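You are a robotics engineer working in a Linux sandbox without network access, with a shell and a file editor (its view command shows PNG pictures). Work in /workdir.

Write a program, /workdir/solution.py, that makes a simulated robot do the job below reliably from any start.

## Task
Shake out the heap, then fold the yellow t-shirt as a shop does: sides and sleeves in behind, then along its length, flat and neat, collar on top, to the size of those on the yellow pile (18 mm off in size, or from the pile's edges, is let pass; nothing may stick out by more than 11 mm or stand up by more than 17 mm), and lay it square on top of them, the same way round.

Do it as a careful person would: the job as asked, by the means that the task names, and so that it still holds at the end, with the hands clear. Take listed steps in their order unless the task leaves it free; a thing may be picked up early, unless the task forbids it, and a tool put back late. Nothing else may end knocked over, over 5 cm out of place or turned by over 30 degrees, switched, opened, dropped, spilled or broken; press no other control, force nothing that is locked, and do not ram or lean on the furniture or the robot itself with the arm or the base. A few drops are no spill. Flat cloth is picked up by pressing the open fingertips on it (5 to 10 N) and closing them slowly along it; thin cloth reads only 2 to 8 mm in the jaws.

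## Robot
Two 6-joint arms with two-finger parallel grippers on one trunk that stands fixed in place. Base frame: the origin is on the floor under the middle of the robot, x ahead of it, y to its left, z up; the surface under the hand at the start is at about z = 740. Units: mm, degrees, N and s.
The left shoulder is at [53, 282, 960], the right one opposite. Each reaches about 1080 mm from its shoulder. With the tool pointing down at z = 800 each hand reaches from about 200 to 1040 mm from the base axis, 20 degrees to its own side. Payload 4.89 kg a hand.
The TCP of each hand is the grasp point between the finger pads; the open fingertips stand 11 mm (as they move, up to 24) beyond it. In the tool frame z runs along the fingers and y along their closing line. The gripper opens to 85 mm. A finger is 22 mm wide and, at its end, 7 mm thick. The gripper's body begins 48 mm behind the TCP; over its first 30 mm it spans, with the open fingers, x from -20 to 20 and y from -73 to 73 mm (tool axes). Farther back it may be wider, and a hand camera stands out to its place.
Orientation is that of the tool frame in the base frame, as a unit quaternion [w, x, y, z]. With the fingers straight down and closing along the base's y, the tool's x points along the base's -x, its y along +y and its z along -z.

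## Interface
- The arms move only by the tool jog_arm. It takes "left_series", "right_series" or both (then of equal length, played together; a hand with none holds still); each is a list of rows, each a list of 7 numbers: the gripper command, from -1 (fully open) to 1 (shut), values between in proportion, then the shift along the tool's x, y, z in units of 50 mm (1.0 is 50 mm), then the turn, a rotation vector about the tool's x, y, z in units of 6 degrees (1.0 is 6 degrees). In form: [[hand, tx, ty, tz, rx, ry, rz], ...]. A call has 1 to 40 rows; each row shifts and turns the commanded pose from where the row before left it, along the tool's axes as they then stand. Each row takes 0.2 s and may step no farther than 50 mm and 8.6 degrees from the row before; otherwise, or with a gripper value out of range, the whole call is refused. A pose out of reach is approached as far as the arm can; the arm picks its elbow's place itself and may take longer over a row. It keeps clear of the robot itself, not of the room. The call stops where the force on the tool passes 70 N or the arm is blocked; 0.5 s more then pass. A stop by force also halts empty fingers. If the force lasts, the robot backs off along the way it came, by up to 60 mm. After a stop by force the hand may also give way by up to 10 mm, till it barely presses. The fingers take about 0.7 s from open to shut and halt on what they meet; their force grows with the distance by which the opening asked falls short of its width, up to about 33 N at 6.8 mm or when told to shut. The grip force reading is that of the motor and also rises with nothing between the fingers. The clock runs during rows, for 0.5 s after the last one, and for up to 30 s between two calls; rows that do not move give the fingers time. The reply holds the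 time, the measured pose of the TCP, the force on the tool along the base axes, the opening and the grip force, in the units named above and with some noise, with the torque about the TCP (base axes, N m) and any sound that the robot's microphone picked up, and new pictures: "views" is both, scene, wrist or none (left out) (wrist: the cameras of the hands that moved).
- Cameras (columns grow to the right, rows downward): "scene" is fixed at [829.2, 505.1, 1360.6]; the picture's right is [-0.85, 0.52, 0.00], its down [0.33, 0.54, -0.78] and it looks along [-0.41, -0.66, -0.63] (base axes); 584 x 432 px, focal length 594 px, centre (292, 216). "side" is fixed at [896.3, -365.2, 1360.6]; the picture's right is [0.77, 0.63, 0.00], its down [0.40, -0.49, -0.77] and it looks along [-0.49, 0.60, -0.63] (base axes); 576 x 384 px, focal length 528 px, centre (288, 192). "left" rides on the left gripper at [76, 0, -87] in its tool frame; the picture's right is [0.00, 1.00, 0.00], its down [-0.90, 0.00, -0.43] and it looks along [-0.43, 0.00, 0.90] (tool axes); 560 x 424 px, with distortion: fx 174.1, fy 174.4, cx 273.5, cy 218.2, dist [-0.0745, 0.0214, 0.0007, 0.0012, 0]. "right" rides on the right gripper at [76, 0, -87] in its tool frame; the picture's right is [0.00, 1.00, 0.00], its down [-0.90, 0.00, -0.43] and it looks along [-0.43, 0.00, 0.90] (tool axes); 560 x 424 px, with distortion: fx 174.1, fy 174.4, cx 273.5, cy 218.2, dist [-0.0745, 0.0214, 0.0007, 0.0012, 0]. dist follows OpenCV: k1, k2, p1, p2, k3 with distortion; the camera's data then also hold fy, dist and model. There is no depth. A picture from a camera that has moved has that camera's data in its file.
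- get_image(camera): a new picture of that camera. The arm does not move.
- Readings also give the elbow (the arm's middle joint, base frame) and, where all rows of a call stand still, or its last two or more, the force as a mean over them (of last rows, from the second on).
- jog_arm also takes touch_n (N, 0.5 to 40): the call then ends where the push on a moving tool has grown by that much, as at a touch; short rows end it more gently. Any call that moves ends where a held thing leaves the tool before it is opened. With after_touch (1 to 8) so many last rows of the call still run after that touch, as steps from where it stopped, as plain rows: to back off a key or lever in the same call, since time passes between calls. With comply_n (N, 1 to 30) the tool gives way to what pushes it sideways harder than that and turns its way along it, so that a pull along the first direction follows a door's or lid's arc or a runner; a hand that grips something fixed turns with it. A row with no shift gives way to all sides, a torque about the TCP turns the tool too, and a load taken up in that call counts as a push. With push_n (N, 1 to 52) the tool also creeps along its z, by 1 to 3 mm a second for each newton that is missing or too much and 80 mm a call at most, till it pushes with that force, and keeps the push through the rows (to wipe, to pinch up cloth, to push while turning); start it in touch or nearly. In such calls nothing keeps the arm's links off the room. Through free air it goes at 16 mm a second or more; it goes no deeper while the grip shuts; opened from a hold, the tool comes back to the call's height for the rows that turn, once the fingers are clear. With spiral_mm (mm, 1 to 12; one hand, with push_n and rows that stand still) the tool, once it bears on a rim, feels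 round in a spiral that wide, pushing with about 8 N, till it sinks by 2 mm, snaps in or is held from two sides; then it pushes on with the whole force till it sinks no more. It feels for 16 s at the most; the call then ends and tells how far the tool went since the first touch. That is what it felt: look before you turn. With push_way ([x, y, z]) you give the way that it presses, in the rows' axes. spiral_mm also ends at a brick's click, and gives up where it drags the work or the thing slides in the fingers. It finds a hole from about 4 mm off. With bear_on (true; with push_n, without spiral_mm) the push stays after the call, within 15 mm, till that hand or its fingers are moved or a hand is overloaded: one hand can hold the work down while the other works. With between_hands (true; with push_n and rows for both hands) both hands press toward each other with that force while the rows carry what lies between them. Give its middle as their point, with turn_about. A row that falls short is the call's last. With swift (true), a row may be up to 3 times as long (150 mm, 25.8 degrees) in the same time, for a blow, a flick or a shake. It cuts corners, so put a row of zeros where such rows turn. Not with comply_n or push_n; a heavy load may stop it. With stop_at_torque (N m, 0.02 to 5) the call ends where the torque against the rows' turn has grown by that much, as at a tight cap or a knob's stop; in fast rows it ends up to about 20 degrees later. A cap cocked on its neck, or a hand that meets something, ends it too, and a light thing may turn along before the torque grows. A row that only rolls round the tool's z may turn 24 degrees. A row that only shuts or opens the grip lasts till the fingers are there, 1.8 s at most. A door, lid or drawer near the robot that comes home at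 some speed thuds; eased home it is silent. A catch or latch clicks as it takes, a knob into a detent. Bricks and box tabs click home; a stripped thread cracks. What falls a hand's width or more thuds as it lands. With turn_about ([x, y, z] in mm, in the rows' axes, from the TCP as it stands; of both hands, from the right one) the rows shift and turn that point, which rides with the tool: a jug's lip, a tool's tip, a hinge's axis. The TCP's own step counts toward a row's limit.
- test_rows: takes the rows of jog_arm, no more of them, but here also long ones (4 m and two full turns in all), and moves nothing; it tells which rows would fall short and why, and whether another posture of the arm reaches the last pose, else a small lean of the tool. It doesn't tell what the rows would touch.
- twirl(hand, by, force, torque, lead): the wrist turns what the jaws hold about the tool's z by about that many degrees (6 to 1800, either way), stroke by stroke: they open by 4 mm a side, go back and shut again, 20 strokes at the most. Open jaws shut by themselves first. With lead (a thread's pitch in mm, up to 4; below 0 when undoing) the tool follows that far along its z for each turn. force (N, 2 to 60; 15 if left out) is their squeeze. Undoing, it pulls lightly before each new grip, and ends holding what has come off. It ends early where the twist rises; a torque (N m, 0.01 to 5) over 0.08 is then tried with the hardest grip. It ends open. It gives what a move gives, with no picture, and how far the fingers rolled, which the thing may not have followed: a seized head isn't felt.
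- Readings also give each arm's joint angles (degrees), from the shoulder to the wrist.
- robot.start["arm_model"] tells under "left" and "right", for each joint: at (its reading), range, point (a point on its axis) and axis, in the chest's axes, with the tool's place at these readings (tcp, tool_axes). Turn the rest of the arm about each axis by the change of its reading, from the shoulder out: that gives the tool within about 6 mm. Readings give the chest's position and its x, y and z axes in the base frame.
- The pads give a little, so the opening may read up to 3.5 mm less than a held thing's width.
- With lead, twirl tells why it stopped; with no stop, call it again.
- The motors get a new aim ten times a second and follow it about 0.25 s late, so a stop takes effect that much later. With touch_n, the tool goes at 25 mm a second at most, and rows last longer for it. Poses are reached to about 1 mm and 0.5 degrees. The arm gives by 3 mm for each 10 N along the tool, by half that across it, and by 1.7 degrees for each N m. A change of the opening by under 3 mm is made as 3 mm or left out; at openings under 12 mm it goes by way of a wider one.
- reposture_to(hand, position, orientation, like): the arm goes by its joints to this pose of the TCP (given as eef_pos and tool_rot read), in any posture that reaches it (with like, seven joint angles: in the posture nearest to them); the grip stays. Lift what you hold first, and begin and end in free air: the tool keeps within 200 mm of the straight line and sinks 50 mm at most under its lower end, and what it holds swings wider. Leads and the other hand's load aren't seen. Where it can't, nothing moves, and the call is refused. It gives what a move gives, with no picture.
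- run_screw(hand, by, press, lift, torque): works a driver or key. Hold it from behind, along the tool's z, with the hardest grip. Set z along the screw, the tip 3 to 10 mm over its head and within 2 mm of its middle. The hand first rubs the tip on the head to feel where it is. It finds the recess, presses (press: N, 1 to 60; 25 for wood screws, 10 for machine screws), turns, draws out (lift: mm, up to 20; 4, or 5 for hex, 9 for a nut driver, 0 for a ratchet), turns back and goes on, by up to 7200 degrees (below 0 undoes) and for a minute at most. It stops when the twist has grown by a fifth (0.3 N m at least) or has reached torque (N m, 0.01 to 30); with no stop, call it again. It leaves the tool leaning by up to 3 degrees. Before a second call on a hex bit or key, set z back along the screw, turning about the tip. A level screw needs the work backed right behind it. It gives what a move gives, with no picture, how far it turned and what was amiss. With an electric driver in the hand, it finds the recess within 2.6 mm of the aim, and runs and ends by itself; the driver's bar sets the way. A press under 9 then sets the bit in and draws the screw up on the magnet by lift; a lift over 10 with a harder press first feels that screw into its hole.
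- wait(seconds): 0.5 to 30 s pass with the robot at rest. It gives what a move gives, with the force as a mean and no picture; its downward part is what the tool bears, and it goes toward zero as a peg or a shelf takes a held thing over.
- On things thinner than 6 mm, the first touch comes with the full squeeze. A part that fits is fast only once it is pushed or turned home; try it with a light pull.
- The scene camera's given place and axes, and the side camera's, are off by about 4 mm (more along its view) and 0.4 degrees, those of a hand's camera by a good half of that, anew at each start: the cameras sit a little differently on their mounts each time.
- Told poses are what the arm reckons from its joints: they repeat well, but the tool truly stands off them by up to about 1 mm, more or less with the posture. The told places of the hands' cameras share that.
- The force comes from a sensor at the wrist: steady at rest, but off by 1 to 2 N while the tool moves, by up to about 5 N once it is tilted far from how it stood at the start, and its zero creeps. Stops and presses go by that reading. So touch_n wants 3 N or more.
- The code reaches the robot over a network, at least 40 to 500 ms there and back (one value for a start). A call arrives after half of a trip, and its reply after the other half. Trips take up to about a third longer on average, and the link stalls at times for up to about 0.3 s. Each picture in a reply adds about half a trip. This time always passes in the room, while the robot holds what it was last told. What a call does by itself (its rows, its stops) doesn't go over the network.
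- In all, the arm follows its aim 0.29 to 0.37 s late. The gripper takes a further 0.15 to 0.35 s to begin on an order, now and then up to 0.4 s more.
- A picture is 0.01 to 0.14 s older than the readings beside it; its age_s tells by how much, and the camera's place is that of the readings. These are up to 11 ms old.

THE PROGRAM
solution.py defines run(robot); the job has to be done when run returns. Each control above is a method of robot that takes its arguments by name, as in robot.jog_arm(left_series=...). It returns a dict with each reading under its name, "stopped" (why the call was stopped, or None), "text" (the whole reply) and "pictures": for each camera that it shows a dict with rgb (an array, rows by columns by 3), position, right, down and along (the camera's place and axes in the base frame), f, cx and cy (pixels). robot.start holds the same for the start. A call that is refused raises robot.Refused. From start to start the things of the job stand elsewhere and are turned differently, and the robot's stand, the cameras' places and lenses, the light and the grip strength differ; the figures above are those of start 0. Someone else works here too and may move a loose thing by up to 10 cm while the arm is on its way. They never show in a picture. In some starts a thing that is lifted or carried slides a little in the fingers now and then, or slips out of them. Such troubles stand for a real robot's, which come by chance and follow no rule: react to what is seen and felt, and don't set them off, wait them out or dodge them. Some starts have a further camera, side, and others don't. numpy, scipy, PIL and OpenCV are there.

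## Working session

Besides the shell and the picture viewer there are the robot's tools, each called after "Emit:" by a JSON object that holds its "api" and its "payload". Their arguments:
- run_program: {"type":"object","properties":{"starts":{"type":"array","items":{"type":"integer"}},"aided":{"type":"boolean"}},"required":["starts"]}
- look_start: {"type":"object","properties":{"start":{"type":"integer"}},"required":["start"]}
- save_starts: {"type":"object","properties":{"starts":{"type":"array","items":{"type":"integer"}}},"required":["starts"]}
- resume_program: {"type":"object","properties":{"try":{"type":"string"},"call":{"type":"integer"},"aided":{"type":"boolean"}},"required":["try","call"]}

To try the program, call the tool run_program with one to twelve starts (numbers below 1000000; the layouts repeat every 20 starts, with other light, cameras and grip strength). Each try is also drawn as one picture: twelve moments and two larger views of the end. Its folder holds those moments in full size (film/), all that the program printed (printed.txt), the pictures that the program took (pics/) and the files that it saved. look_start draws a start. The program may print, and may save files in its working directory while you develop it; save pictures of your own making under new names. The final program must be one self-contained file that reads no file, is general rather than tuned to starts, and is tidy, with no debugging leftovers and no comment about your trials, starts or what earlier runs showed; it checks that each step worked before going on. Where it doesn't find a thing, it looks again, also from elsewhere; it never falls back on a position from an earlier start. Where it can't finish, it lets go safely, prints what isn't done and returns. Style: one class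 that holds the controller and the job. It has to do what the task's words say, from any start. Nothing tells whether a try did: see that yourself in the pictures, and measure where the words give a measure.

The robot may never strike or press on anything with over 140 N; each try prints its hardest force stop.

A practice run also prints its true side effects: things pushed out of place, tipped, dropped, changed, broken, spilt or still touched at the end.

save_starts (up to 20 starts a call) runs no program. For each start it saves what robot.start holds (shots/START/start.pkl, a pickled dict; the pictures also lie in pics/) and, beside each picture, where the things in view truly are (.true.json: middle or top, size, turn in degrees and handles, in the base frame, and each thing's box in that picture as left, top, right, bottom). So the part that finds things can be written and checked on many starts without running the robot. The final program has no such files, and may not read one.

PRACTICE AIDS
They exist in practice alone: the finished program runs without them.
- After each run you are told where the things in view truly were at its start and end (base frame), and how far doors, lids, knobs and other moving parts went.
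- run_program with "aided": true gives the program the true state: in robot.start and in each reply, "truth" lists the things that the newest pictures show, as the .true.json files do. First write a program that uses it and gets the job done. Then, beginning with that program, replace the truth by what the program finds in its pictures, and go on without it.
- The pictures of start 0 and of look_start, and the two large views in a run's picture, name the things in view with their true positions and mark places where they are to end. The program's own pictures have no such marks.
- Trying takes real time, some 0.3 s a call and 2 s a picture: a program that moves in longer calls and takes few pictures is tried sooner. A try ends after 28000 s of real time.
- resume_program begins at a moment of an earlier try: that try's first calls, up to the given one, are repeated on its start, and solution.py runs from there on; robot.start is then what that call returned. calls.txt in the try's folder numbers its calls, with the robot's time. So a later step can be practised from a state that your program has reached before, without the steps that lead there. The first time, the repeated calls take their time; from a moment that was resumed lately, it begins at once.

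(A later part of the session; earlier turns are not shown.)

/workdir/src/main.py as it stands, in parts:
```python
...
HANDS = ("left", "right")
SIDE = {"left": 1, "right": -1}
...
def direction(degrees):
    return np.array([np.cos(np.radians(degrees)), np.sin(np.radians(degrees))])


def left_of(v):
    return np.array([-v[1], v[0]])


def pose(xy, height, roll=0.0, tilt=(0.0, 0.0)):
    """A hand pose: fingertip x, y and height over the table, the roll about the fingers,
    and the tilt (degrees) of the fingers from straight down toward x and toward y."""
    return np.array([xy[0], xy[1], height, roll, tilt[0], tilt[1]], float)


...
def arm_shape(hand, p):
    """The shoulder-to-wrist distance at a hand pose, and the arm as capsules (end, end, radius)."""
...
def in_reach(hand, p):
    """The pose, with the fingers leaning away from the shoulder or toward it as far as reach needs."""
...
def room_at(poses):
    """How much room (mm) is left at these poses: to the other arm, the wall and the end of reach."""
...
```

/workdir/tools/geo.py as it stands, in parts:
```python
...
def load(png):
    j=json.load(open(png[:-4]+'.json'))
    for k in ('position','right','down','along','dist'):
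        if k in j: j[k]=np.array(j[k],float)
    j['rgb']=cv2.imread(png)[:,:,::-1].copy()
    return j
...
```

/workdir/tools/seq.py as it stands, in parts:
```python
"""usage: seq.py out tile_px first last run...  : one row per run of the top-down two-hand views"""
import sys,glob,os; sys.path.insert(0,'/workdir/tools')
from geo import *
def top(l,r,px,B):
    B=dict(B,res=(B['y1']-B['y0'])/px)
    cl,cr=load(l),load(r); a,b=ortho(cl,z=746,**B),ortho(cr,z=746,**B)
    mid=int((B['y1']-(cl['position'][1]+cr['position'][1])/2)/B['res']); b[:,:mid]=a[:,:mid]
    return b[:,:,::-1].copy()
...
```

View /workdir/tmp/m.png

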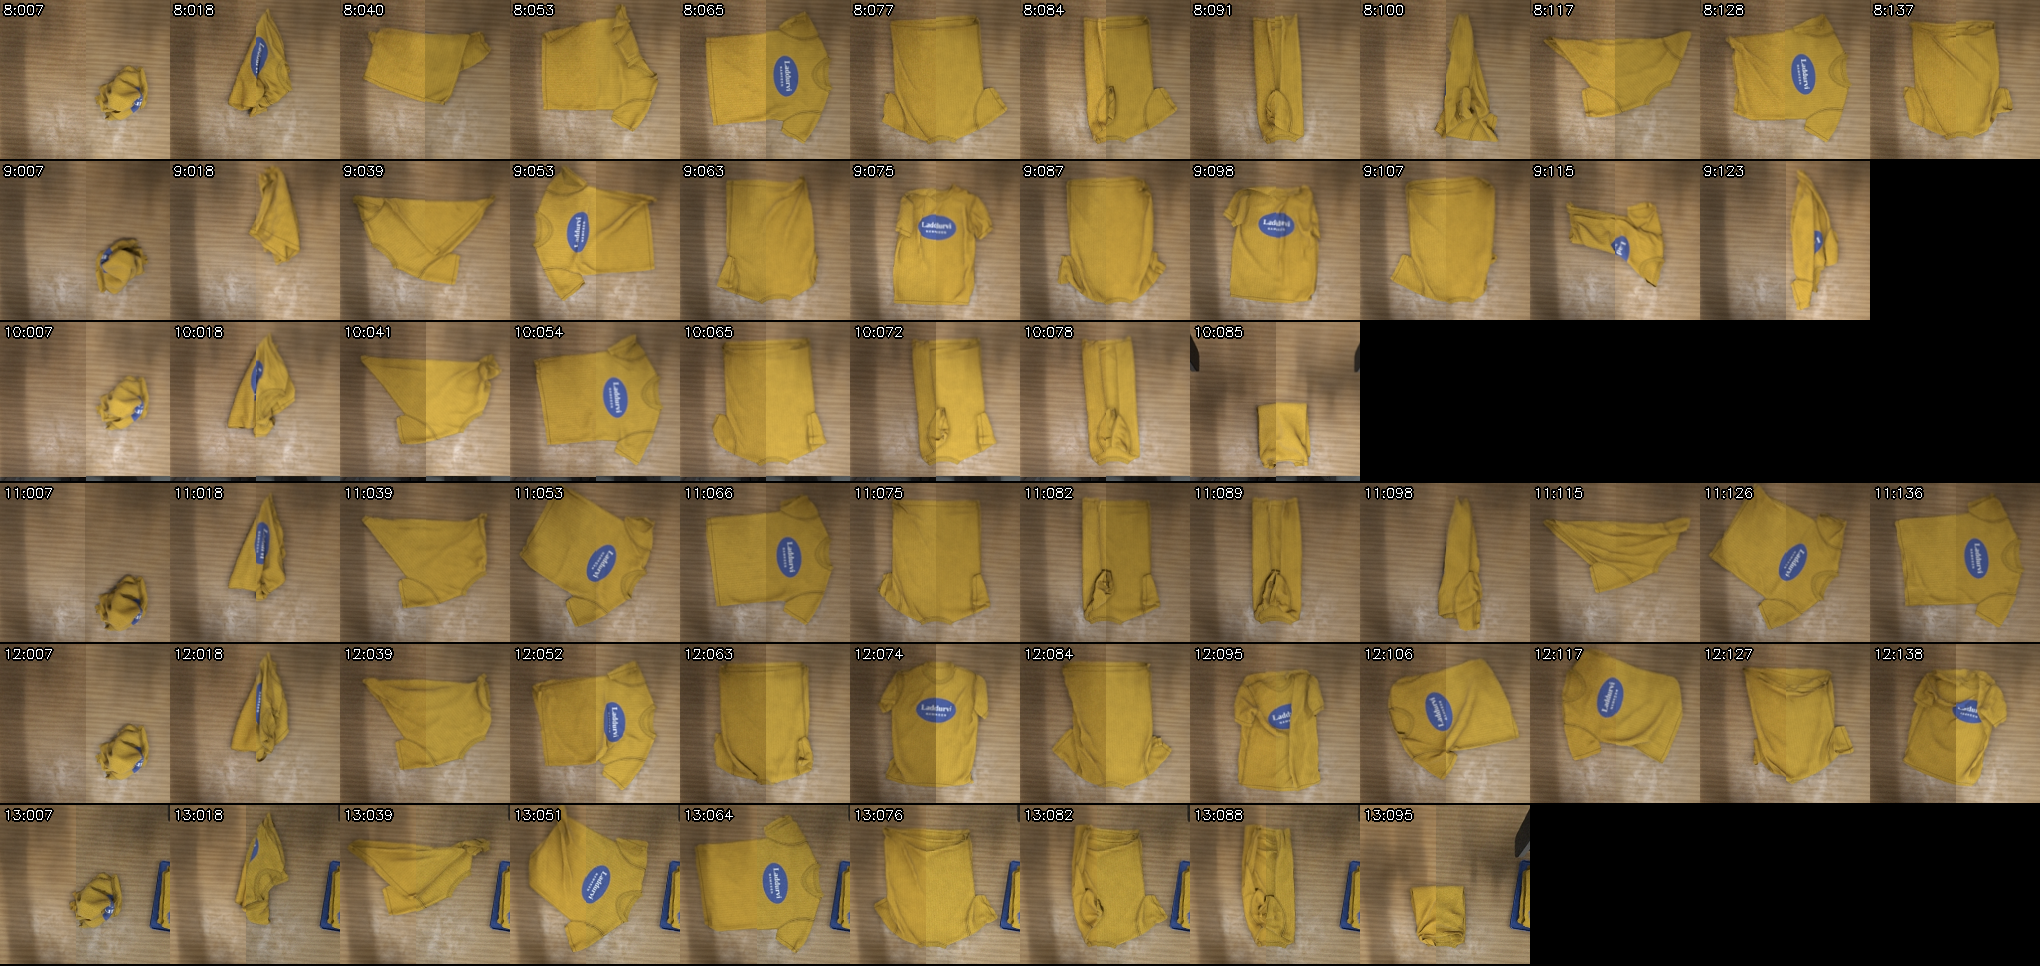

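View /workdir/tmp/m2.png

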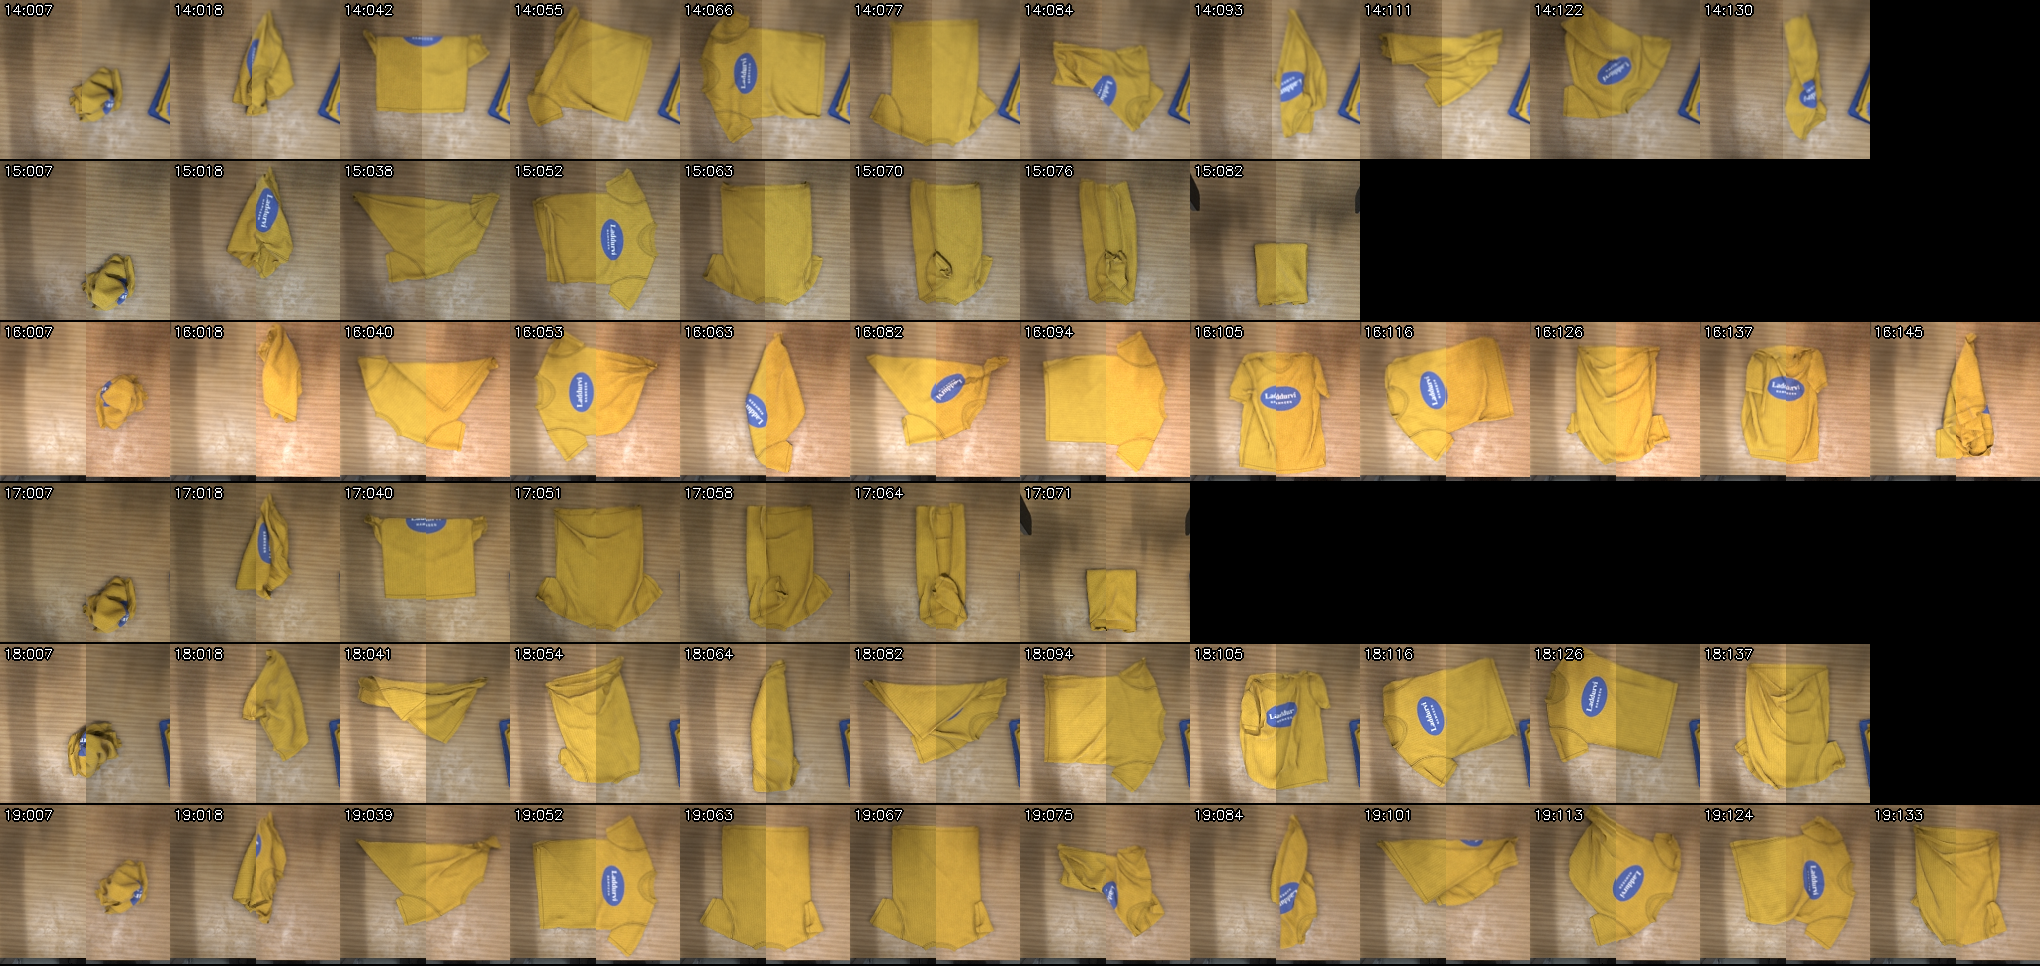

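```bash
cd /workdir && for s in 10 13 15 17; do echo "--$s"; grep -E "measure_pile|END|measure_flat" runs/019_start$s/log.txt | cut -c1-230; grep find_shirt runs/019_start$s/log.txt | tail -4 | cut -c1-230; done; ls runs/019_start17/film runs/019_start17/pics | tr '\n' ' '; grep -h STOP runs/019_start{8,9,11,13,14,19}/log.txt | cut -c1-260
```

```text
--10
[t=11 c5] < measure_pile {'middle': [589.0, -337.0], 'turn': 19.97, 'length': 235.71, 'width': 210.2} 
[t=133 c37] < measure_flat {'collar': [657.0, -67.0], 'ahead': [-0.07, 1.0], 'lengths': [479.0, 466.0, 456.0], 'widths': [340.0, 338.0], 'slant': 0.35} 
[t=168 c45] < measure_flat {'collar': [379.0, 158.0], 'ahead': [1.0, 0.05], 'lengths': [481.0, 480.0, 482.0], 'widths': [342.0, 336.0], 'slant': 1.04} 
[t=256 c71] < measure_pile {'middle': [591.0, -335.0], 'turn': 18.26, 'length': 253.34, 'width': 212.07} 
END t=256 {'own_corners': [[667.0, -246.0, 789.0], [696.0, -368.0, 787.0], [639.0, -334.0, 812.0], [594.0, -329.0, 808.0]], 'neck': [691.0, -302.0, 787.0], 'top_z': 829.0, 'lies_open': 0.26}
[t=168 c45] < find_shirt {} {'own_corners': [[841.0, 352.0, 757.0], [857.0, 34.0, 757.0], [457.0, 10.0, 752.0], [491.0, 360.0, 746.0]], 'neck': [385.0, 164.0, 742.0], 'top_z': 768.0, 'lies_open': 0.92}
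[t=185 c50] < find_shirt {} {'own_corners': [[854.0, 218.0, 752.0], [858.0, 34.0, 756.0], [457.0, 10.0, 752.0], [506.0, 168.0, 753.0]], 'neck': [386.0, 163.0, 742.0], 'top_z': 777.0, 'lies_open': 0.71}
[t=201 c55] < find_shirt {} {'own_corners': [[855.0, 220.0, 751.0], [854.0, 151.0, 744.0], [452.0, 136.0, 750.0], [507.0, 169.0, 751.0]], 'neck': [387.0, 163.0, 742.0], 'top_z': 784.0, 'lies_open': 0.52}
[t=220 c60] < find_shirt {} {'own_corners': [[378.0, 196.0, 761.0], [373.0, 114.0, 753.0], [453.0, 136.0, 749.0], [508.0, 169.0, 752.0]], 'neck': [388.0, 162.0, 742.0], 'top_z': 784.0, 'lies_open': 0.26}
--13
[t=11 c5] < measure_pile {'middle': [558.0, -200.0], 'turn': -8.82, 'length': 239.9, 'width': 211.3} 
[t=132 c35] < measure_flat {'collar': [533.0, 38.0], 'ahead': [0.55, 0.84], 'lengths': [447.0, 434.0, 402.0], 'widths': [336.0, 313.0], 'slant': -0.96} 
[t=171 c44] < measure_flat {'collar': [641.0, -25.0], 'ahead': [-0.08, 1.0], 'lengths': [474.0, 465.0, 460.0], 'widths': [344.0, 340.0], 'slant': 0.7} 
[t=209 c53] < measure_flat {'collar': [379.0, 200.0], 'ahead': [1.0, 0.04], 'lengths': [449.0, 459.0, 464.0], 'widths': [341.0, 338.0], 'slant': 1.05} 
[t=292 c79] < measure_pile {'middle': [560.0, -198.0], 'turn': -8.39, 'length': 257.42, 'width': 221.11} 
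END t=292 {'own_corners': [[667.0, -154.0, 788.0], [608.0, -254.0, 805.0], [562.0, -171.0, 797.0], [539.0, -214.0, 798.0]], 'neck': [673.0, -225.0, 787.0], 'top_z': 824.0, 'lies_open': 0.28}
[t=209 c53] < find_shirt {} {'own_corners': [[835.0, 383.0, 762.0], [797.0, 71.0, 762.0], [499.0, -38.0, 753.0], [534.0, 428.0, 744.0]], 'neck': [386.0, 205.0, 742.0], 'top_z': 768.0, 'lies_open': 0.88}
[t=224 c58] < find_shirt {} {'own_corners': [[830.0, 241.0, 764.0], [797.0, 70.0, 762.0], [499.0, -38.0, 752.0], [547.0, 221.0, 768.0]], 'neck': [387.0, 206.0, 742.0], 'top_z': 780.0, 'lies_open': 0.7}
[t=240 c63] < find_shirt {} {'own_corners': [[831.0, 241.0, 762.0], [794.0, 187.0, 749.0], [502.0, 250.0, 762.0], [545.0, 218.0, 760.0]], 'neck': [387.0, 205.0, 742.0], 'top_z': 780.0, 'lies_open': 0.49}
[t=258 c68] < find_shirt {} {'own_corners': [[396.0, 225.0, 762.0], [448.0, 177.0, 766.0], [506.0, 249.0, 756.0], [546.0, 219.0, 759.0]], 'neck': [388.0, 206.0, 742.0], 'top_z': 787.0, 'lies_open': 0.25}
--15
[t=10 c5] < measure_pile {'middle': [455.0, -292.0], 'turn': -0.34, 'length': 236.29, 'width': 209.86} 
[t=123 c36] < measure_flat {'collar': [629.0, -43.0], 'ahead': [-0.0, 1.0], 'lengths': [468.0, 442.0, 422.0], 'widths': [349.0, 343.0], 'slant': 2.77} 
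[t=160 c44] < measure_flat {'collar': [376.0, 169.0], 'ahead': [1.0, 0.05], 'lengths': [460.0, 460.0, 461.0], 'widths': [346.0, 343.0], 'slant': 0.0} 
[t=242 c70] < measure_pile {'middle': [451.0, -292.0], 'turn': -1.23, 'length': 250.41, 'width': 216.12} 
END t=242 {'own_corners': [[544.0, -234.0, 790.0], [549.0, -362.0, 794.0], [426.0, -284.0, 790.0], [448.0, -313.0, 799.0]], 'neck': [559.0, -288.0, 788.0], 'top_z': 824.0, 'lies_open': 0.26}
[t=160 c44] < find_shirt {} {'own_corners': [[846.0, 351.0, 756.0], [841.0, 32.0, 764.0], [548.0, -33.0, 742.0], [473.0, 428.0, 744.0]], 'neck': [383.0, 170.0, 742.0], 'top_z': 776.0, 'lies_open': 0.89}
[t=177 c49] < find_shirt {} {'own_corners': [[852.0, 236.0, 754.0], [841.0, 32.0, 764.0], [548.0, -33.0, 742.0], [495.0, 142.0, 762.0]], 'neck': [385.0, 169.0, 742.0], 'top_z': 772.0, 'lies_open': 0.67}
[t=190 c54] < find_shirt {} {'own_corners': [[853.0, 242.0, 754.0], [828.0, 173.0, 761.0], [539.0, 170.0, 770.0], [502.0, 140.0, 758.0]], 'neck': [385.0, 168.0, 742.0], 'top_z': 790.0, 'lies_open': 0.51}
[t=208 c59] < find_shirt {} {'own_corners': [[371.0, 202.0, 748.0], [379.0, 122.0, 753.0], [536.0, 174.0, 770.0], [502.0, 140.0, 757.0]], 'neck': [387.0, 168.0, 742.0], 'top_z': 783.0, 'lies_open': 0.26}
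--17
[t=12 c5] < measure_pile {'middle': [462.0, -274.0], 'turn': 6.09, 'length': 236.84, 'width': 209.86} 
[t=97 c27] < measure_flat None 
[t=129 c34] < measure_flat {'collar': [366.0, 164.0], 'ahead': [1.0, 0.03], 'lengths': [468.0, 465.0, 462.0], 'widths': [340.0, 334.0], 'slant': -0.01} 
[t=218 c60] < measure_pile {'middle': [455.0, -273.0], 'turn': 5.58, 'length': 253.41, 'width': 211.58} 
END t=218 {'own_corners': [[544.0, -227.0, 797.0], [539.0, -329.0, 807.0], [437.0, -247.0, 803.0], [470.0, -309.0, 806.0]], 'neck': [569.0, -258.0, 791.0], 'top_z': 831.0, 'lies_open': 0.25}
[t=129 c34] < find_shirt {} {'own_corners': [[817.0, 350.0, 762.0], [843.0, 17.0, 758.0], [510.0, -51.0, 741.0], [479.0, 408.0, 758.0]], 'neck': [368.0, 168.0, 742.0], 'top_z': 770.0, 'lies_open': 0.91}
[t=146 c39] < find_shirt {} {'own_corners': [[825.0, 188.0, 757.0], [843.0, 17.0, 758.0], [510.0, -51.0, 741.0], [490.0, 123.0, 758.0]], 'neck': [368.0, 166.0, 742.0], 'top_z': 773.0, 'lies_open': 0.67}
[t=162 c44] < find_shirt {} {'own_corners': [[828.0, 190.0, 753.0], [847.0, 140.0, 756.0], [505.0, 194.0, 751.0], [491.0, 124.0, 756.0]], 'neck': [370.0, 164.0, 742.0], 'top_z': 786.0, 'lies_open': 0.49}
[t=181 c49] < find_shirt {} {'own_corners': [[371.0, 176.0, 759.0], [360.0, 123.0, 760.0], [505.0, 194.0, 750.0], [491.0, 122.0, 752.0]], 'neck': [373.0, 164.0, 742.0], 'top_z': 779.0, 'lies_open': 0.24}
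runs/019_start17/film: 00_0s.png 01_15s.png 02_34s.png 03_52s.png 04_64s.png 05_86s.png 06_102s.png 07_125s.png 08_143s.png 09_162s.png 10_195s.png 11_218s.png  runs/019_start17/pics: 000_left.json 000_left.png 000_right.json 000_right.png 000_scene.json 000_scene.png 000_side.json 000_side.png 001_left.json 001_left.png 001_right.json 001_right.png 002_right.json 002_right.png 003_right.json 003_right.png 005_right.json 005_right.png 006_right.json 006_right.png 007_left.json 007_left.png 007_right.json 007_right.png 018_left.json 018_left.png 018_right.json 018_right.png 028_left.json 028_left.png 040_left.json 040_left.png 040_right.json 040_right.png 051_left.json 051_left.png 051_right.json 051_right.png 058_left.json 058_left.png 058_right.json 058_right.png 064_left.json 064_left.png 064_right.json 064_right.png 071_left.json 071_left.png 071_right.json 071_right.png 082_right.json 082_right.png 083_right.json 083_right.png 084_right.json 084_right.png 085_right.json 085_right.png    STOP c63 None ['right hand out of reach, approached as far as the arm can: row 4 (row 4: the arm would meet the other arm; short by 23.0 mm and 0.0 degrees)'] [-1.2, -0.4, -1.7] [-1.0, -1.6, -0.3]
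   STOP c64 None ['right hand out of reach, approached as far as the arm can: row 2 (row 2: the arm would meet the other arm; short by 17.0 mm and 0.0 degrees)'] [-1.3, -0.5, -1.8] [-1.1, -0.6, -1.1]
   STOP c81 None ['left hand out of reach, approached as far as the arm can: row 5 (row 5: the arm would meet the other arm; short by 9.0 mm and 3.0 degrees)', 'right hand out of reach, approached as far as the arm can: row 5 (row 5: the arm would meet the oth
   STOP c61 None ['right hand out of reach, approached as far as the arm can: row 4 (row 4: the arm would meet the other arm; short by 5.0 mm and 0.0 degrees)'] [-2.2, 0.8, 1.9] [0.0, 0.9, 0.4]
   STOP c62 None ['right hand out of reach, approached as far as the arm can: row 2 (row 2: the arm would meet the other arm; short by 18.0 mm and 0.0 degrees)'] [-2.3, 1.0, 1.8] [0.1, 0.5, 0.2]
   STOP c62 None ['right hand out of reach, approached as far as the arm can: row 5 (row 5: the arm would meet the other arm; short by 14.0 mm and 1.0 degrees)'] [0.0, -1.5, -1.1] [0.4, -0.6, 0.3]
   STOP c56 None ['right hand out of reach, approached as far as the arm can: row 5 (row 5: the arm would meet the other arm; short by 6.0 mm and 1.0 degrees)'] [0.0, 0.1, 0.8] [0.5, -1.5, 0.4]
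   STOP c45 None ['left hand out of reach, approached as far as the arm can: row 11 (row 11: the arm would meet the other arm; short by 11.0 mm and 0.0 degrees)', 'right hand out of reach, approached as far as the arm can: row 11 (row 11: the arm would meet th
   STOP c50 None ['right hand out of reach, approached as far as the arm can: row 5 (row 5: the arm would meet the other arm; short by 6.0 mm and 1.0 degrees)'] [0.6, 0.1, -0.6] [0.6, 0.4, -0.4]
```

View /workdir/runs/019_start15/film.png

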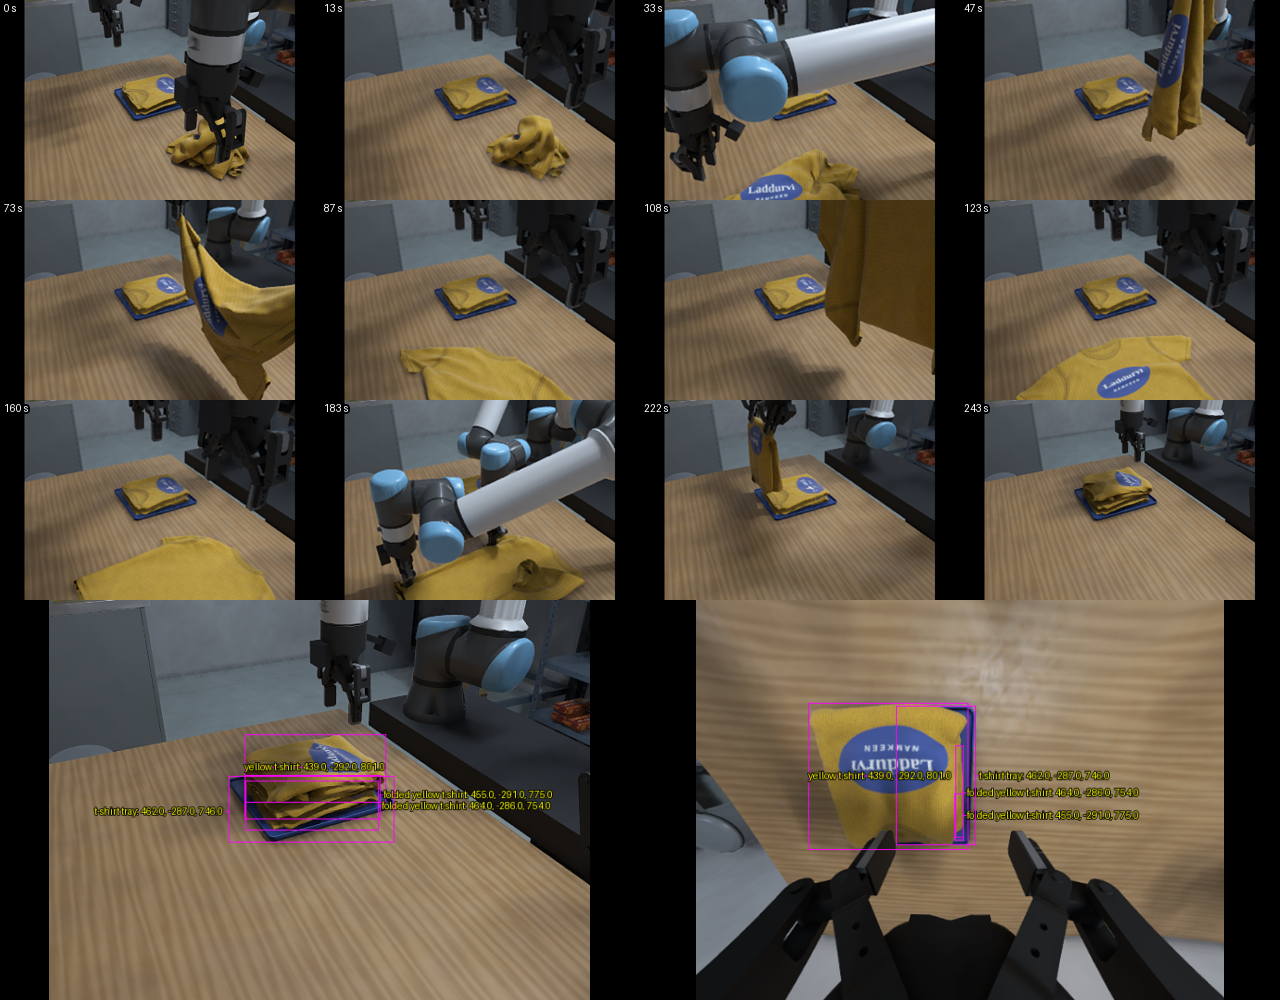

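```bash
cd /workdir && cat > tools/tops.py <<'EOF'
"""usage: tops.py out cols px run:pic ...   stitched top-down views of chosen looks"""
import sys; sys.path.insert(0,'/workdir/tools')
from seq import *
out,cols,px=sys.argv[1],int(sys.argv[2]),int(sys.argv[3]); B=dict(x0=310,x1=930,y0=-140,y1=520); ims=[]
for a in sys.argv[4:]:
    if a.startswith('B='): v=[float(x) for x in a[2:].split(',')]; B=dict(x0=v[0],x1=v[1],y0=v[2],y1=v[3]); continue
    r,n=a.split(':'); l=f'runs/{r}/pics/{int(n):03d}_left.png'; im=top(l,l.replace('_left','_right'),px,B)
    cv2.putText(im,a,(3,14),0,0.45,(0,0,0),3); cv2.putText(im,a,(3,14),0,0.45,(255,255,255),1); ims.append(im)
H=max(i.shape[0] for i in ims); ims=[np.pad(i,((0,H-i.shape[0]),(0,px-i.shape[1]),(0,0))) if i.shape[1]<=px else i[:,:px] for i in ims]
while len(ims)%cols: ims.append(ims[0]*0)
cv2.imwrite(out,np.vstack([np.hstack(ims[i:i+cols]) for i in range(0,len(ims),cols)]))
EOF
python3 tools/tops.py tmp/m.png 4 480 019_start16:94 019_start18:94 019_start8:65 019_start10:54 019_start11:66 019_start13:64 019_start19:52 019_start14:66 019_start8:77 019_start8:84 019_start8:91 019_start15:76; for s in 16 18 8 10 11 13 19 14; do echo $s $(grep find_shirt runs/019_start$s/log.txt | sed -E "s/.*c([0-9]+)\].*'top_z': ([0-9]+).*open': ([0-9.]+).*/\1:\2:\3/" | tr '\n' ' '); done
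```

```text
16 6:868:0.17 13:801:0.25 27:768:0.7 36:771:0.79 43:775:0.44 57:773:0.61 66:761:0.94 75:782:0.82 84:768:0.85 93:772:0.77 102:783:0.71 109:796:0.37
18 6:868:0.17 13:798:0.34 28:783:0.39 37:772:0.68 44:778:0.38 58:773:0.55 67:762:0.92 76:784:0.74 85:767:0.89 94:765:0.87 103:778:0.83
8 6:867:0.17 13:796:0.33 27:775:0.56 36:772:0.81 45:761:0.95 54:765:0.96 59:782:0.73 65:781:0.48 72:790:0.4 86:766:0.61 95:767:0.89 103:773:0.82 108:776:0.64 113:787:0.49
10 6:867:0.17 13:794:0.33 28:771:0.66 37:766:0.92 45:768:0.92 50:777:0.71 55:784:0.52 60:784:0.26
11 6:867:0.17 13:790:0.3 27:774:0.65 36:764:0.93 45:769:0.95 52:767:0.91 57:773:0.7 63:779:0.5 70:774:0.35 84:770:0.52 93:768:0.93 102:764:0.95
13 6:867:0.17 13:792:0.28 27:779:0.51 35:767:0.86 44:761:0.96 53:768:0.88 58:780:0.7 63:780:0.49 68:787:0.25
19 6:867:0.17 13:796:0.28 27:777:0.59 36:757:0.96 44:762:0.93 47:762:0.93 53:786:0.45 60:785:0.33 74:773:0.55 83:769:0.82 92:774:0.89 100:771:0.76 109:783:0.73 118:793:0.68
14 6:867:0.17 13:805:0.31 28:772:0.62 37:784:0.77 45:766:0.93 53:764:0.93 59:782:0.47 66:782:0.36 80:777:0.45 89:780:0.69 96:801:0.31
```

View /workdir/tmp/m.png

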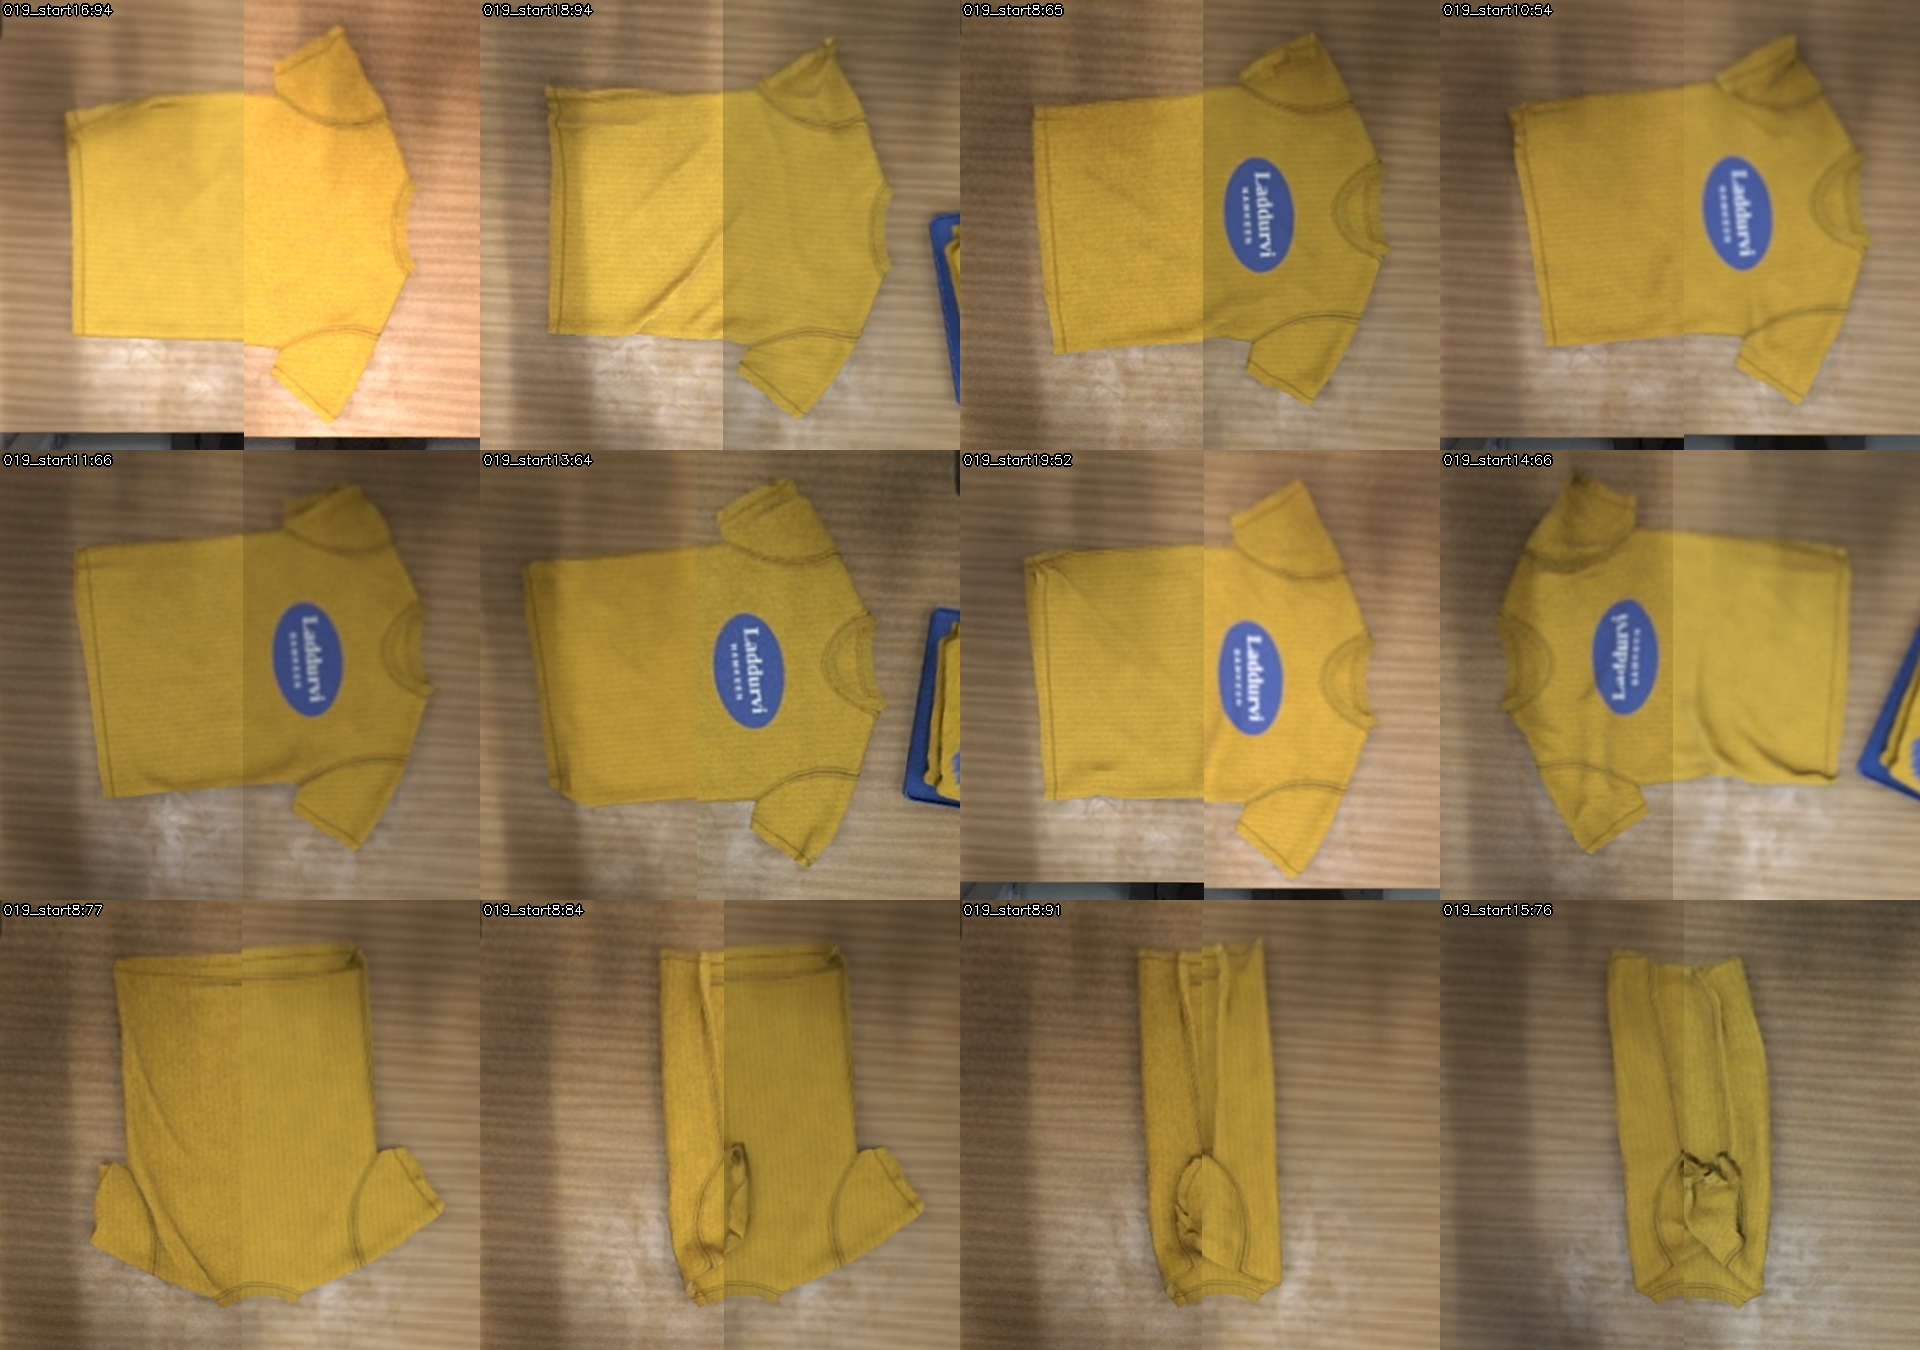

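```bash
cd /workdir && cat > tmp/feas.py <<'EOF'
import sys; sys.path.insert(0,'src')
from main import *
import itertools
def best(mid,phi,lefthand_side,h=0,span=165,tilt=0):
    # phi: heading collar->hem ; lefthand_side=+1: left hand on the left of phi
    turn=phi if lefthand_side>0 else (phi+360)%360-180
    a=direction(turn); out=[]
    for l,r in itertools.product(range(-10,41,5),repeat=2):
        P={hh:in_reach(hh,pose(np.array(mid)+SIDE[hh]*span/2*left_of(a),h,turn-90*SIDE[hh],-SIDE[hh]*ln*left_of(a)+tilt*direction(phi))) for hh,ln in zip(HANDS,(l,r))}
        if any(not -195<SIDE[hh]*(turn-90*SIDE[hh])<110 for hh in HANDS): continue
        shapes={k:arm_shape(k,P[k]) for k in HANDS}
        rm=room_at(P)
        out.append((max(np.linalg.norm(P[k][4:]-tilt*direction(phi)) for k in HANDS),rm,l,r,P['right'][4:].round()))
    ok=[o for o in out if o[1]>=12.5]
    if not ok: return 'none (best room %.0f)'%max(o[1] for o in out) if out else 'roll'
    o=min(ok,key=lambda o:(round(o[0]),abs(o[2])+abs(o[3]))); return 'tilt %.0f l%d r%d %s'%(o[0],o[2],o[3],o[4])
for phi in (70,90,110):
  for x in (520,600,680):
    for y in (-30,200,300,400,450):
        print(phi,x,y,' | left-near:',best((x,y),phi,1),' | left-far:',best((x,y),phi,-1))
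EOF
python3 tmp/feas.py
```

```text
70 520 -30  | left-near: tilt 5 l0 r5 [-5.  2.]  | left-far: roll
70 520 200  | left-near: tilt 0 l0 r0 [0. 0.]  | left-far: roll
70 520 300  | left-near: tilt 0 l0 r0 [0. 0.]  | left-far: roll
70 520 400  | left-near: tilt 10 l0 r0 [6. 8.]  | left-far: roll
70 520 450  | left-near: tilt 20 l0 r0 [11. 17.]  | left-far: roll
70 600 -30  | left-near: tilt 5 l0 r5 [-5.  2.]  | left-far: roll
70 600 200  | left-near: tilt 0 l0 r0 [0. 0.]  | left-far: roll
70 600 300  | left-near: tilt 3 l0 r0 [2. 3.]  | left-far: roll
70 600 400  | left-near: tilt 22 l0 r0 [13. 17.]  | left-far: roll
70 600 450  | left-near: tilt 35 l0 r0 [20. 28.]  | left-far: roll
70 680 -30  | left-near: tilt 5 l0 r5 [-5.  2.]  | left-far: roll
70 680 200  | left-near: tilt 1 l0 r0 [1. 1.]  | left-far: roll
70 680 300  | left-near: tilt 16 l0 r0 [11. 11.]  | left-far: roll
70 680 400  | left-near: tilt 39 l0 r0 [26. 29.]  | left-far: roll
70 680 450  | left-near: none (best room -32)  | left-far: roll
90 520 -30  | left-near: tilt 5 l5 r5 [-5.  0.]  | left-far: tilt 5 l5 r5 [5. 0.]
90 520 200  | left-near: tilt 5 l0 r5 [-5.  0.]  | left-far: tilt 10 l5 r10 [10.  0.]
90 520 300  | left-near: tilt 0 l0 r0 [0. 0.]  | left-far: tilt 10 l5 r10 [10.  0.]
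90 520 400  | left-near: tilt 16 l0 r0 [ 9. 14.]  | left-far: tilt 10 l5 r10 [10.  0.]
90 520 450  | left-near: tilt 28 l0 r0 [15. 24.]  | left-far: tilt 9 l5 r5 [7. 6.]
90 600 -30  | left-near: tilt 5 l5 r5 [-5.  0.]  | left-far: tilt 5 l5 r5 [5. 0.]
90 600 200  | left-near: tilt 5 l0 r5 [-5.  0.]  | left-far: tilt 10 l5 r10 [10.  0.]
90 600 300  | left-near: tilt 9 l5 r0 [6. 7.]  | left-far: tilt 10 l5 r10 [10.  0.]
90 600 400  | left-near: tilt 29 l0 r0 [18. 23.]  | left-far: tilt 7 l5 r5 [7. 3.]
90 600 450  | left-near: tilt 48 l0 r0 [28. 39.]  | left-far: tilt 16 l5 r0 [ 8. 14.]
90 680 -30  | left-near: tilt 5 l5 r5 [-5.  0.]  | left-far: tilt 5 l5 r5 [5. 0.]
90 680 200  | left-near: tilt 6 l5 r5 [2. 6.]  | left-far: tilt 10 l5 r10 [10.  0.]
90 680 300  | left-near: tilt 22 l5 r0 [16. 16.]  | left-far: tilt 10 l5 r10 [10.  0.]
90 680 400  | left-near: none (best room -19)  | left-far: tilt 16 l0 r5 [12. 11.]
90 680 450  | left-near: none (best room -56)  | left-far: tilt 27 l0 r0 [14. 23.]
110 520 -30  | left-near: roll  | left-far: tilt 0 l0 r0 [0. 0.]
110 520 200  | left-near: roll  | left-far: tilt 5 l5 r5 [5. 2.]
110 520 300  | left-near: roll  | left-far: tilt 5 l5 r5 [5. 2.]
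110 520 400  | left-near: roll  | left-far: tilt 10 l5 r10 [9. 3.]
110 520 450  | left-near: roll  | left-far: tilt 10 l10 r0 [1. 3.]
110 600 -30  | left-near: roll  | left-far: tilt 5 l0 r5 [5. 2.]
110 600 200  | left-near: roll  | left-far: tilt 5 l5 r5 [5. 2.]
110 600 300  | left-near: roll  | left-far: tilt 5 l5 r5 [5. 2.]
110 600 400  | left-near: roll  | left-far: tilt 10 l10 r0 [1. 1.]
110 600 450  | left-near: roll  | left-far: tilt 11 l5 r0 [5. 9.]
110 680 -30  | left-near: roll  | left-far: tilt 5 l0 r5 [5. 2.]
110 680 200  | left-near: roll  | left-far: tilt 5 l5 r5 [5. 2.]
110 680 300  | left-near: roll  | left-far: tilt 5 l5 r5 [5. 2.]
110 680 400  | left-near: roll  | left-far: tilt 11 l0 r5 [8. 7.]
110 680 450  | left-near: roll  | left-far: tilt 21 l0 r0 [11. 18.]
```

```bash
cd /workdir && cat tools/kin.py; python3 - <<'EOF'
import pickle,json,glob
s=pickle.load(open('/workdir/shots/0/start.pkl','rb'))
for h in ('left','right'):
    print(h,[(j['at'],j['range']) for j in s['arm_model'][h]['joints']] if 'joints' in s['arm_model'][h] else s['arm_model'][h])
t=json.load(open('/workdir/shots/0/pics/000_scene.true.json')); print(json.dumps(t)[:1800])
EOF
head -c 600 runs/019_start8/calls.txt
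```

```text
import numpy as np, pickle
from scipy.spatial.transform import Rotation as Rot
S=pickle.load(open('/workdir/shots/0/start.pkl','rb'))
M=S['arm_model']; CH=np.array([0,0,960.])
IDX=[0,1,3,4,5,6]
def rot(axis,deg): return Rot.from_euler(axis,deg,degrees=True).as_matrix()
DOWN=np.diag([-1.,1,-1])
def tool(yaw=0,pitch=0,roll=0): return rot('z',yaw)@rot('y',-pitch)@rot('z',roll)@DOWN
def q0(h): return np.array(M[h]['at'])[IDX]
def fk(h,q):
    m=M[h]; R=np.eye(3); t=np.zeros(3); pts=[];axs=[]
    for k,i in enumerate(IDX):
        a=np.array(m['axis'][i]); p=np.array(m['point'][i])
        pts.append(R@p+t+CH); axs.append(R@a)
        r=Rot.from_rotvec(a/np.linalg.norm(a)*np.radians(q[k]-m['at'][i])).as_matrix()
        t=R@(p-r@p)+t; R=R@r
    return R@np.array(m['tcp'])+t+CH, R@np.array(m['tool_axes']).T, np.array(pts), np.array(axs)
def ik(h,p,Rt,q):
    q=q.copy(); rng=np.array(M[h]['range'])[IDX]
    for it in range(60):
        P,R,pts,axs=fk(h,q)
        e=np.r_[p-P,200*Rot.from_matrix(Rt@R.T).as_rotvec()]
        if np.linalg.norm(e)<0.2: break
        J=np.vstack([np.cross(axs,P-pts).T,200*axs.T])
        dq=np.degrees(np.linalg.solve(J.T@J+100*np.eye(6),J.T@e))
        dq*=min(1,15/np.abs(dq).max())
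        q=np.clip(q+dq,rng[:,0],rng[:,1])
    return q,np.linalg.norm(e)
def follow(h,ways,q=None,verbose=True):
    q=q0(h) if q is None else q
    for p,Rt in ways:
        P,R,_,_=fk(h,q); w=Rot.from_matrix(R.T@Rt).as_rotvec(); p=np.array(p,float)
        n=int(max(np.linalg.norm(p-P)/50,np.degrees(np.linalg.norm(w))/8))+1; worst=0; mx=0
        for k in range(1,n+1):
            q2,e=ik(h,P+(p-P)*k/n,R@Rot.from_rotvec(w*k/n).as_matrix(),q); mx=max(mx,np.abs(q2-q).max()); q=q2; worst=max(worst,e)
        if verbose: print(h,p,'q',q.round(0),'err %.0f worst %.0f maxstep %.0f'%(e,worst,mx),'pts',fk(h,q)[2][2:].round(0).tolist())
    return q,e

def links(h,p,R):
    """closed form: returns stretch, elbow, wrist1, wrist2, wrist3, q5"""
    s=1 if h=='left' else -1
    base=np.array([60,420*s,960.])
    W=np.asarray(p,float)-242*R[:,2]
    d=(W-base)[:2]; r=np.linalg.norm(d)
    a=np.arctan2(d[1],d[0])+s*np.arcsin(min(133/r,1))
    e=np.array([np.cos(a),np.sin(a),0]); n=np.array([-np.sin(a),np.cos(a),0])
    ax=np.cross(R[:,2],n); sn=np.linalg.norm(ax); ax/=sn
    w2=W-100*ax; w1=w2+s*127*n
    u,v=(w1-base)@e,w1[2]-base[2]; D=np.hypot(u,v)
    c=np.clip((425**2+D*D-392**2)/(2*425*D),-1,1); t=np.arctan2(v,u)+np.arccos(c)
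    el=base+425*(np.cos(t)*e+np.array([0,0,np.sin(t)]))
    return D,el,w1,w2,W,np.degrees(np.arcsin(sn))
left {'at': [2.97, 3.95, 0.0, 110.17, 114.12, 90.0, 2.99], 'range': [[-170.0, 170.0], [-95.0, 112.0], [0.0, 0.0], [2.0, 164.0], [-66.0, 273.0], [-170.0, 170.0], [-175.0, 175.0]], 'point': [[60.0, 420.0, 0.0], [52.9, 282.2, 0.0], [52.9, 282.2, 0.0], [88.9, 411.5, 424.0], [446.2, 393.0, 263.8], [439.6, 266.1, 263.8], [539.5, 260.9, 163.8]], 'axis': [[0.0, 0.0, -1.0], [0.0518, 0.9987, 0.0], [0.0, 0.0, 0.0], [0.0518, 0.9987, 0.0], [-0.0518, -0.9987, 0.0], [0.9987, -0.0518, 0.0001], [-0.0001, 0.0, 1.0]], 'slides': [False, False, False, False, False, False, False], 'tcp': [539.5, 260.9, 21.8], 'tool_axes': [[-1.0, -0.0004, -0.0001], [-0.0004, 1.0, 0.0], [0.0001, 0.0, -1.0]]}
right {'at': [12.26, 14.08, 0.0, 93.85, 107.97, 89.98, 12.22], 'range': [[-170.0, 170.0], [-95.0, 112.0], [0.0, 0.0], [2.0, 164.0], [-66.0, 273.0], [-170.0, 170.0], [-175.0, 175.0]], 'point': [[60.0, -420.0, 0.0], [30.7, -285.1, 0.0], [30.7, -285.1, 0.0], [159.6, -391.2, 412.2], [524.0, -312.0, 291.5], [497.1, -187.9, 291.5], [594.8, -166.6, 191.6]], 'axis': [[0.0, 0.0, 1.0], [-0.2123, 0.9772, 0.0], [0.0, 0.0, 0.0], [-0.2123, 0.9772, 0.0], [0.2123, -0.9772, 0.0], [-0.9772, -0.2123, -0.0007], [0.0006, 0.0005, -1.0]], 'slides': [False, False, False, False, False, False, False], 'tcp': [594.9, -166.5, 49.6], 'tool_axes': [[-1.0, -0.0008, -0.0006], [-0.0008, 1.0, 0.0005], [0.0006, 0.0005, -1.0]]}
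{"time_s": 0.0, "things": [{"name": "yellow t-shirt", "centre": [477.0, 110.0, 775.0], "corners": [[368.0, 178.0, 744.0], [449.0, 10.0, 746.0], [574.0, 45.0, 750.0], [515.0, 195.0, 750.0]], "top_z": 868.0, "own_corners": [[396.0, 115.0, 742.0], [472.0, 133.0, 741.0], [494.0, 12.0, 741.0], [416.0, 183.0, 744.0]], "lies_open": 0.17, "neck": [568.0, 57.0, 741.0], "box": [277, 253, 458, 393]}, {"name": "folded yellow t-shirt", "centre": [453.0, -319.0, 775.0], "size": [215.0, 244.0, 21.0], "yaw": -102.0, "tilt": 0, "foot_top_z": [765.0, 785.0], "box": [165, 121, 307, 204]}, {"name": "folded yellow t-shirt", "centre": [462.0, -322.0, 754.0], "size": [215.0, 244.0, 21.0], "yaw": -104.0, "tilt": 0, "foot_top_z": [742.0, 766.0], "box": [165, 160, 304, 216]}, {"name": "t-shirt tray", "centre": [458.0, -317.0, 746.0], "size": [240.0, 265.0, 13.0], "yaw": -103.0, "tilt": 0, "foot_top_z": [740.0, 753.0], "box": [152, 147, 322, 229]}]}
1 1.8 s jog_arm
2 4.5 s jog_arm
3 6.5 s jog_arm
4 8.7 s jog_arm
5 10.7 s jog_arm
6 13.8 s jog_arm
7 17.6 s jog_arm
8 21.3 s jog_arm
9 25.4 s jog_arm
10 27.7 s jog_arm
11 32.6 s jog_arm
12 34.9 s jog_arm
13 37.7 s jog_arm
14 40.9 s jog_arm
15 49.0 s jog_arm
16 52.7 s jog_arm
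17 55.6 s jog_arm
18 60.8 s jog_arm
19 63.1 s jog_arm
20 65.6 s jog_arm
21 70.5 s jog_arm
22 77.8 s jog_arm
23 81.0 s jog_arm
24 83.5 s jog_arm
25 87.9 s jog_arm
26 90.2 s jog_arm
27 93.7 s jog_arm
28 99.4 s jog_arm
29 107.9 s jog_arm
30 112.1 s jog_arm
31 114.5 s jog_arm
32 115.6 s jog_arm
33 117.9 s jog_arm
34 123.8 s jog
```

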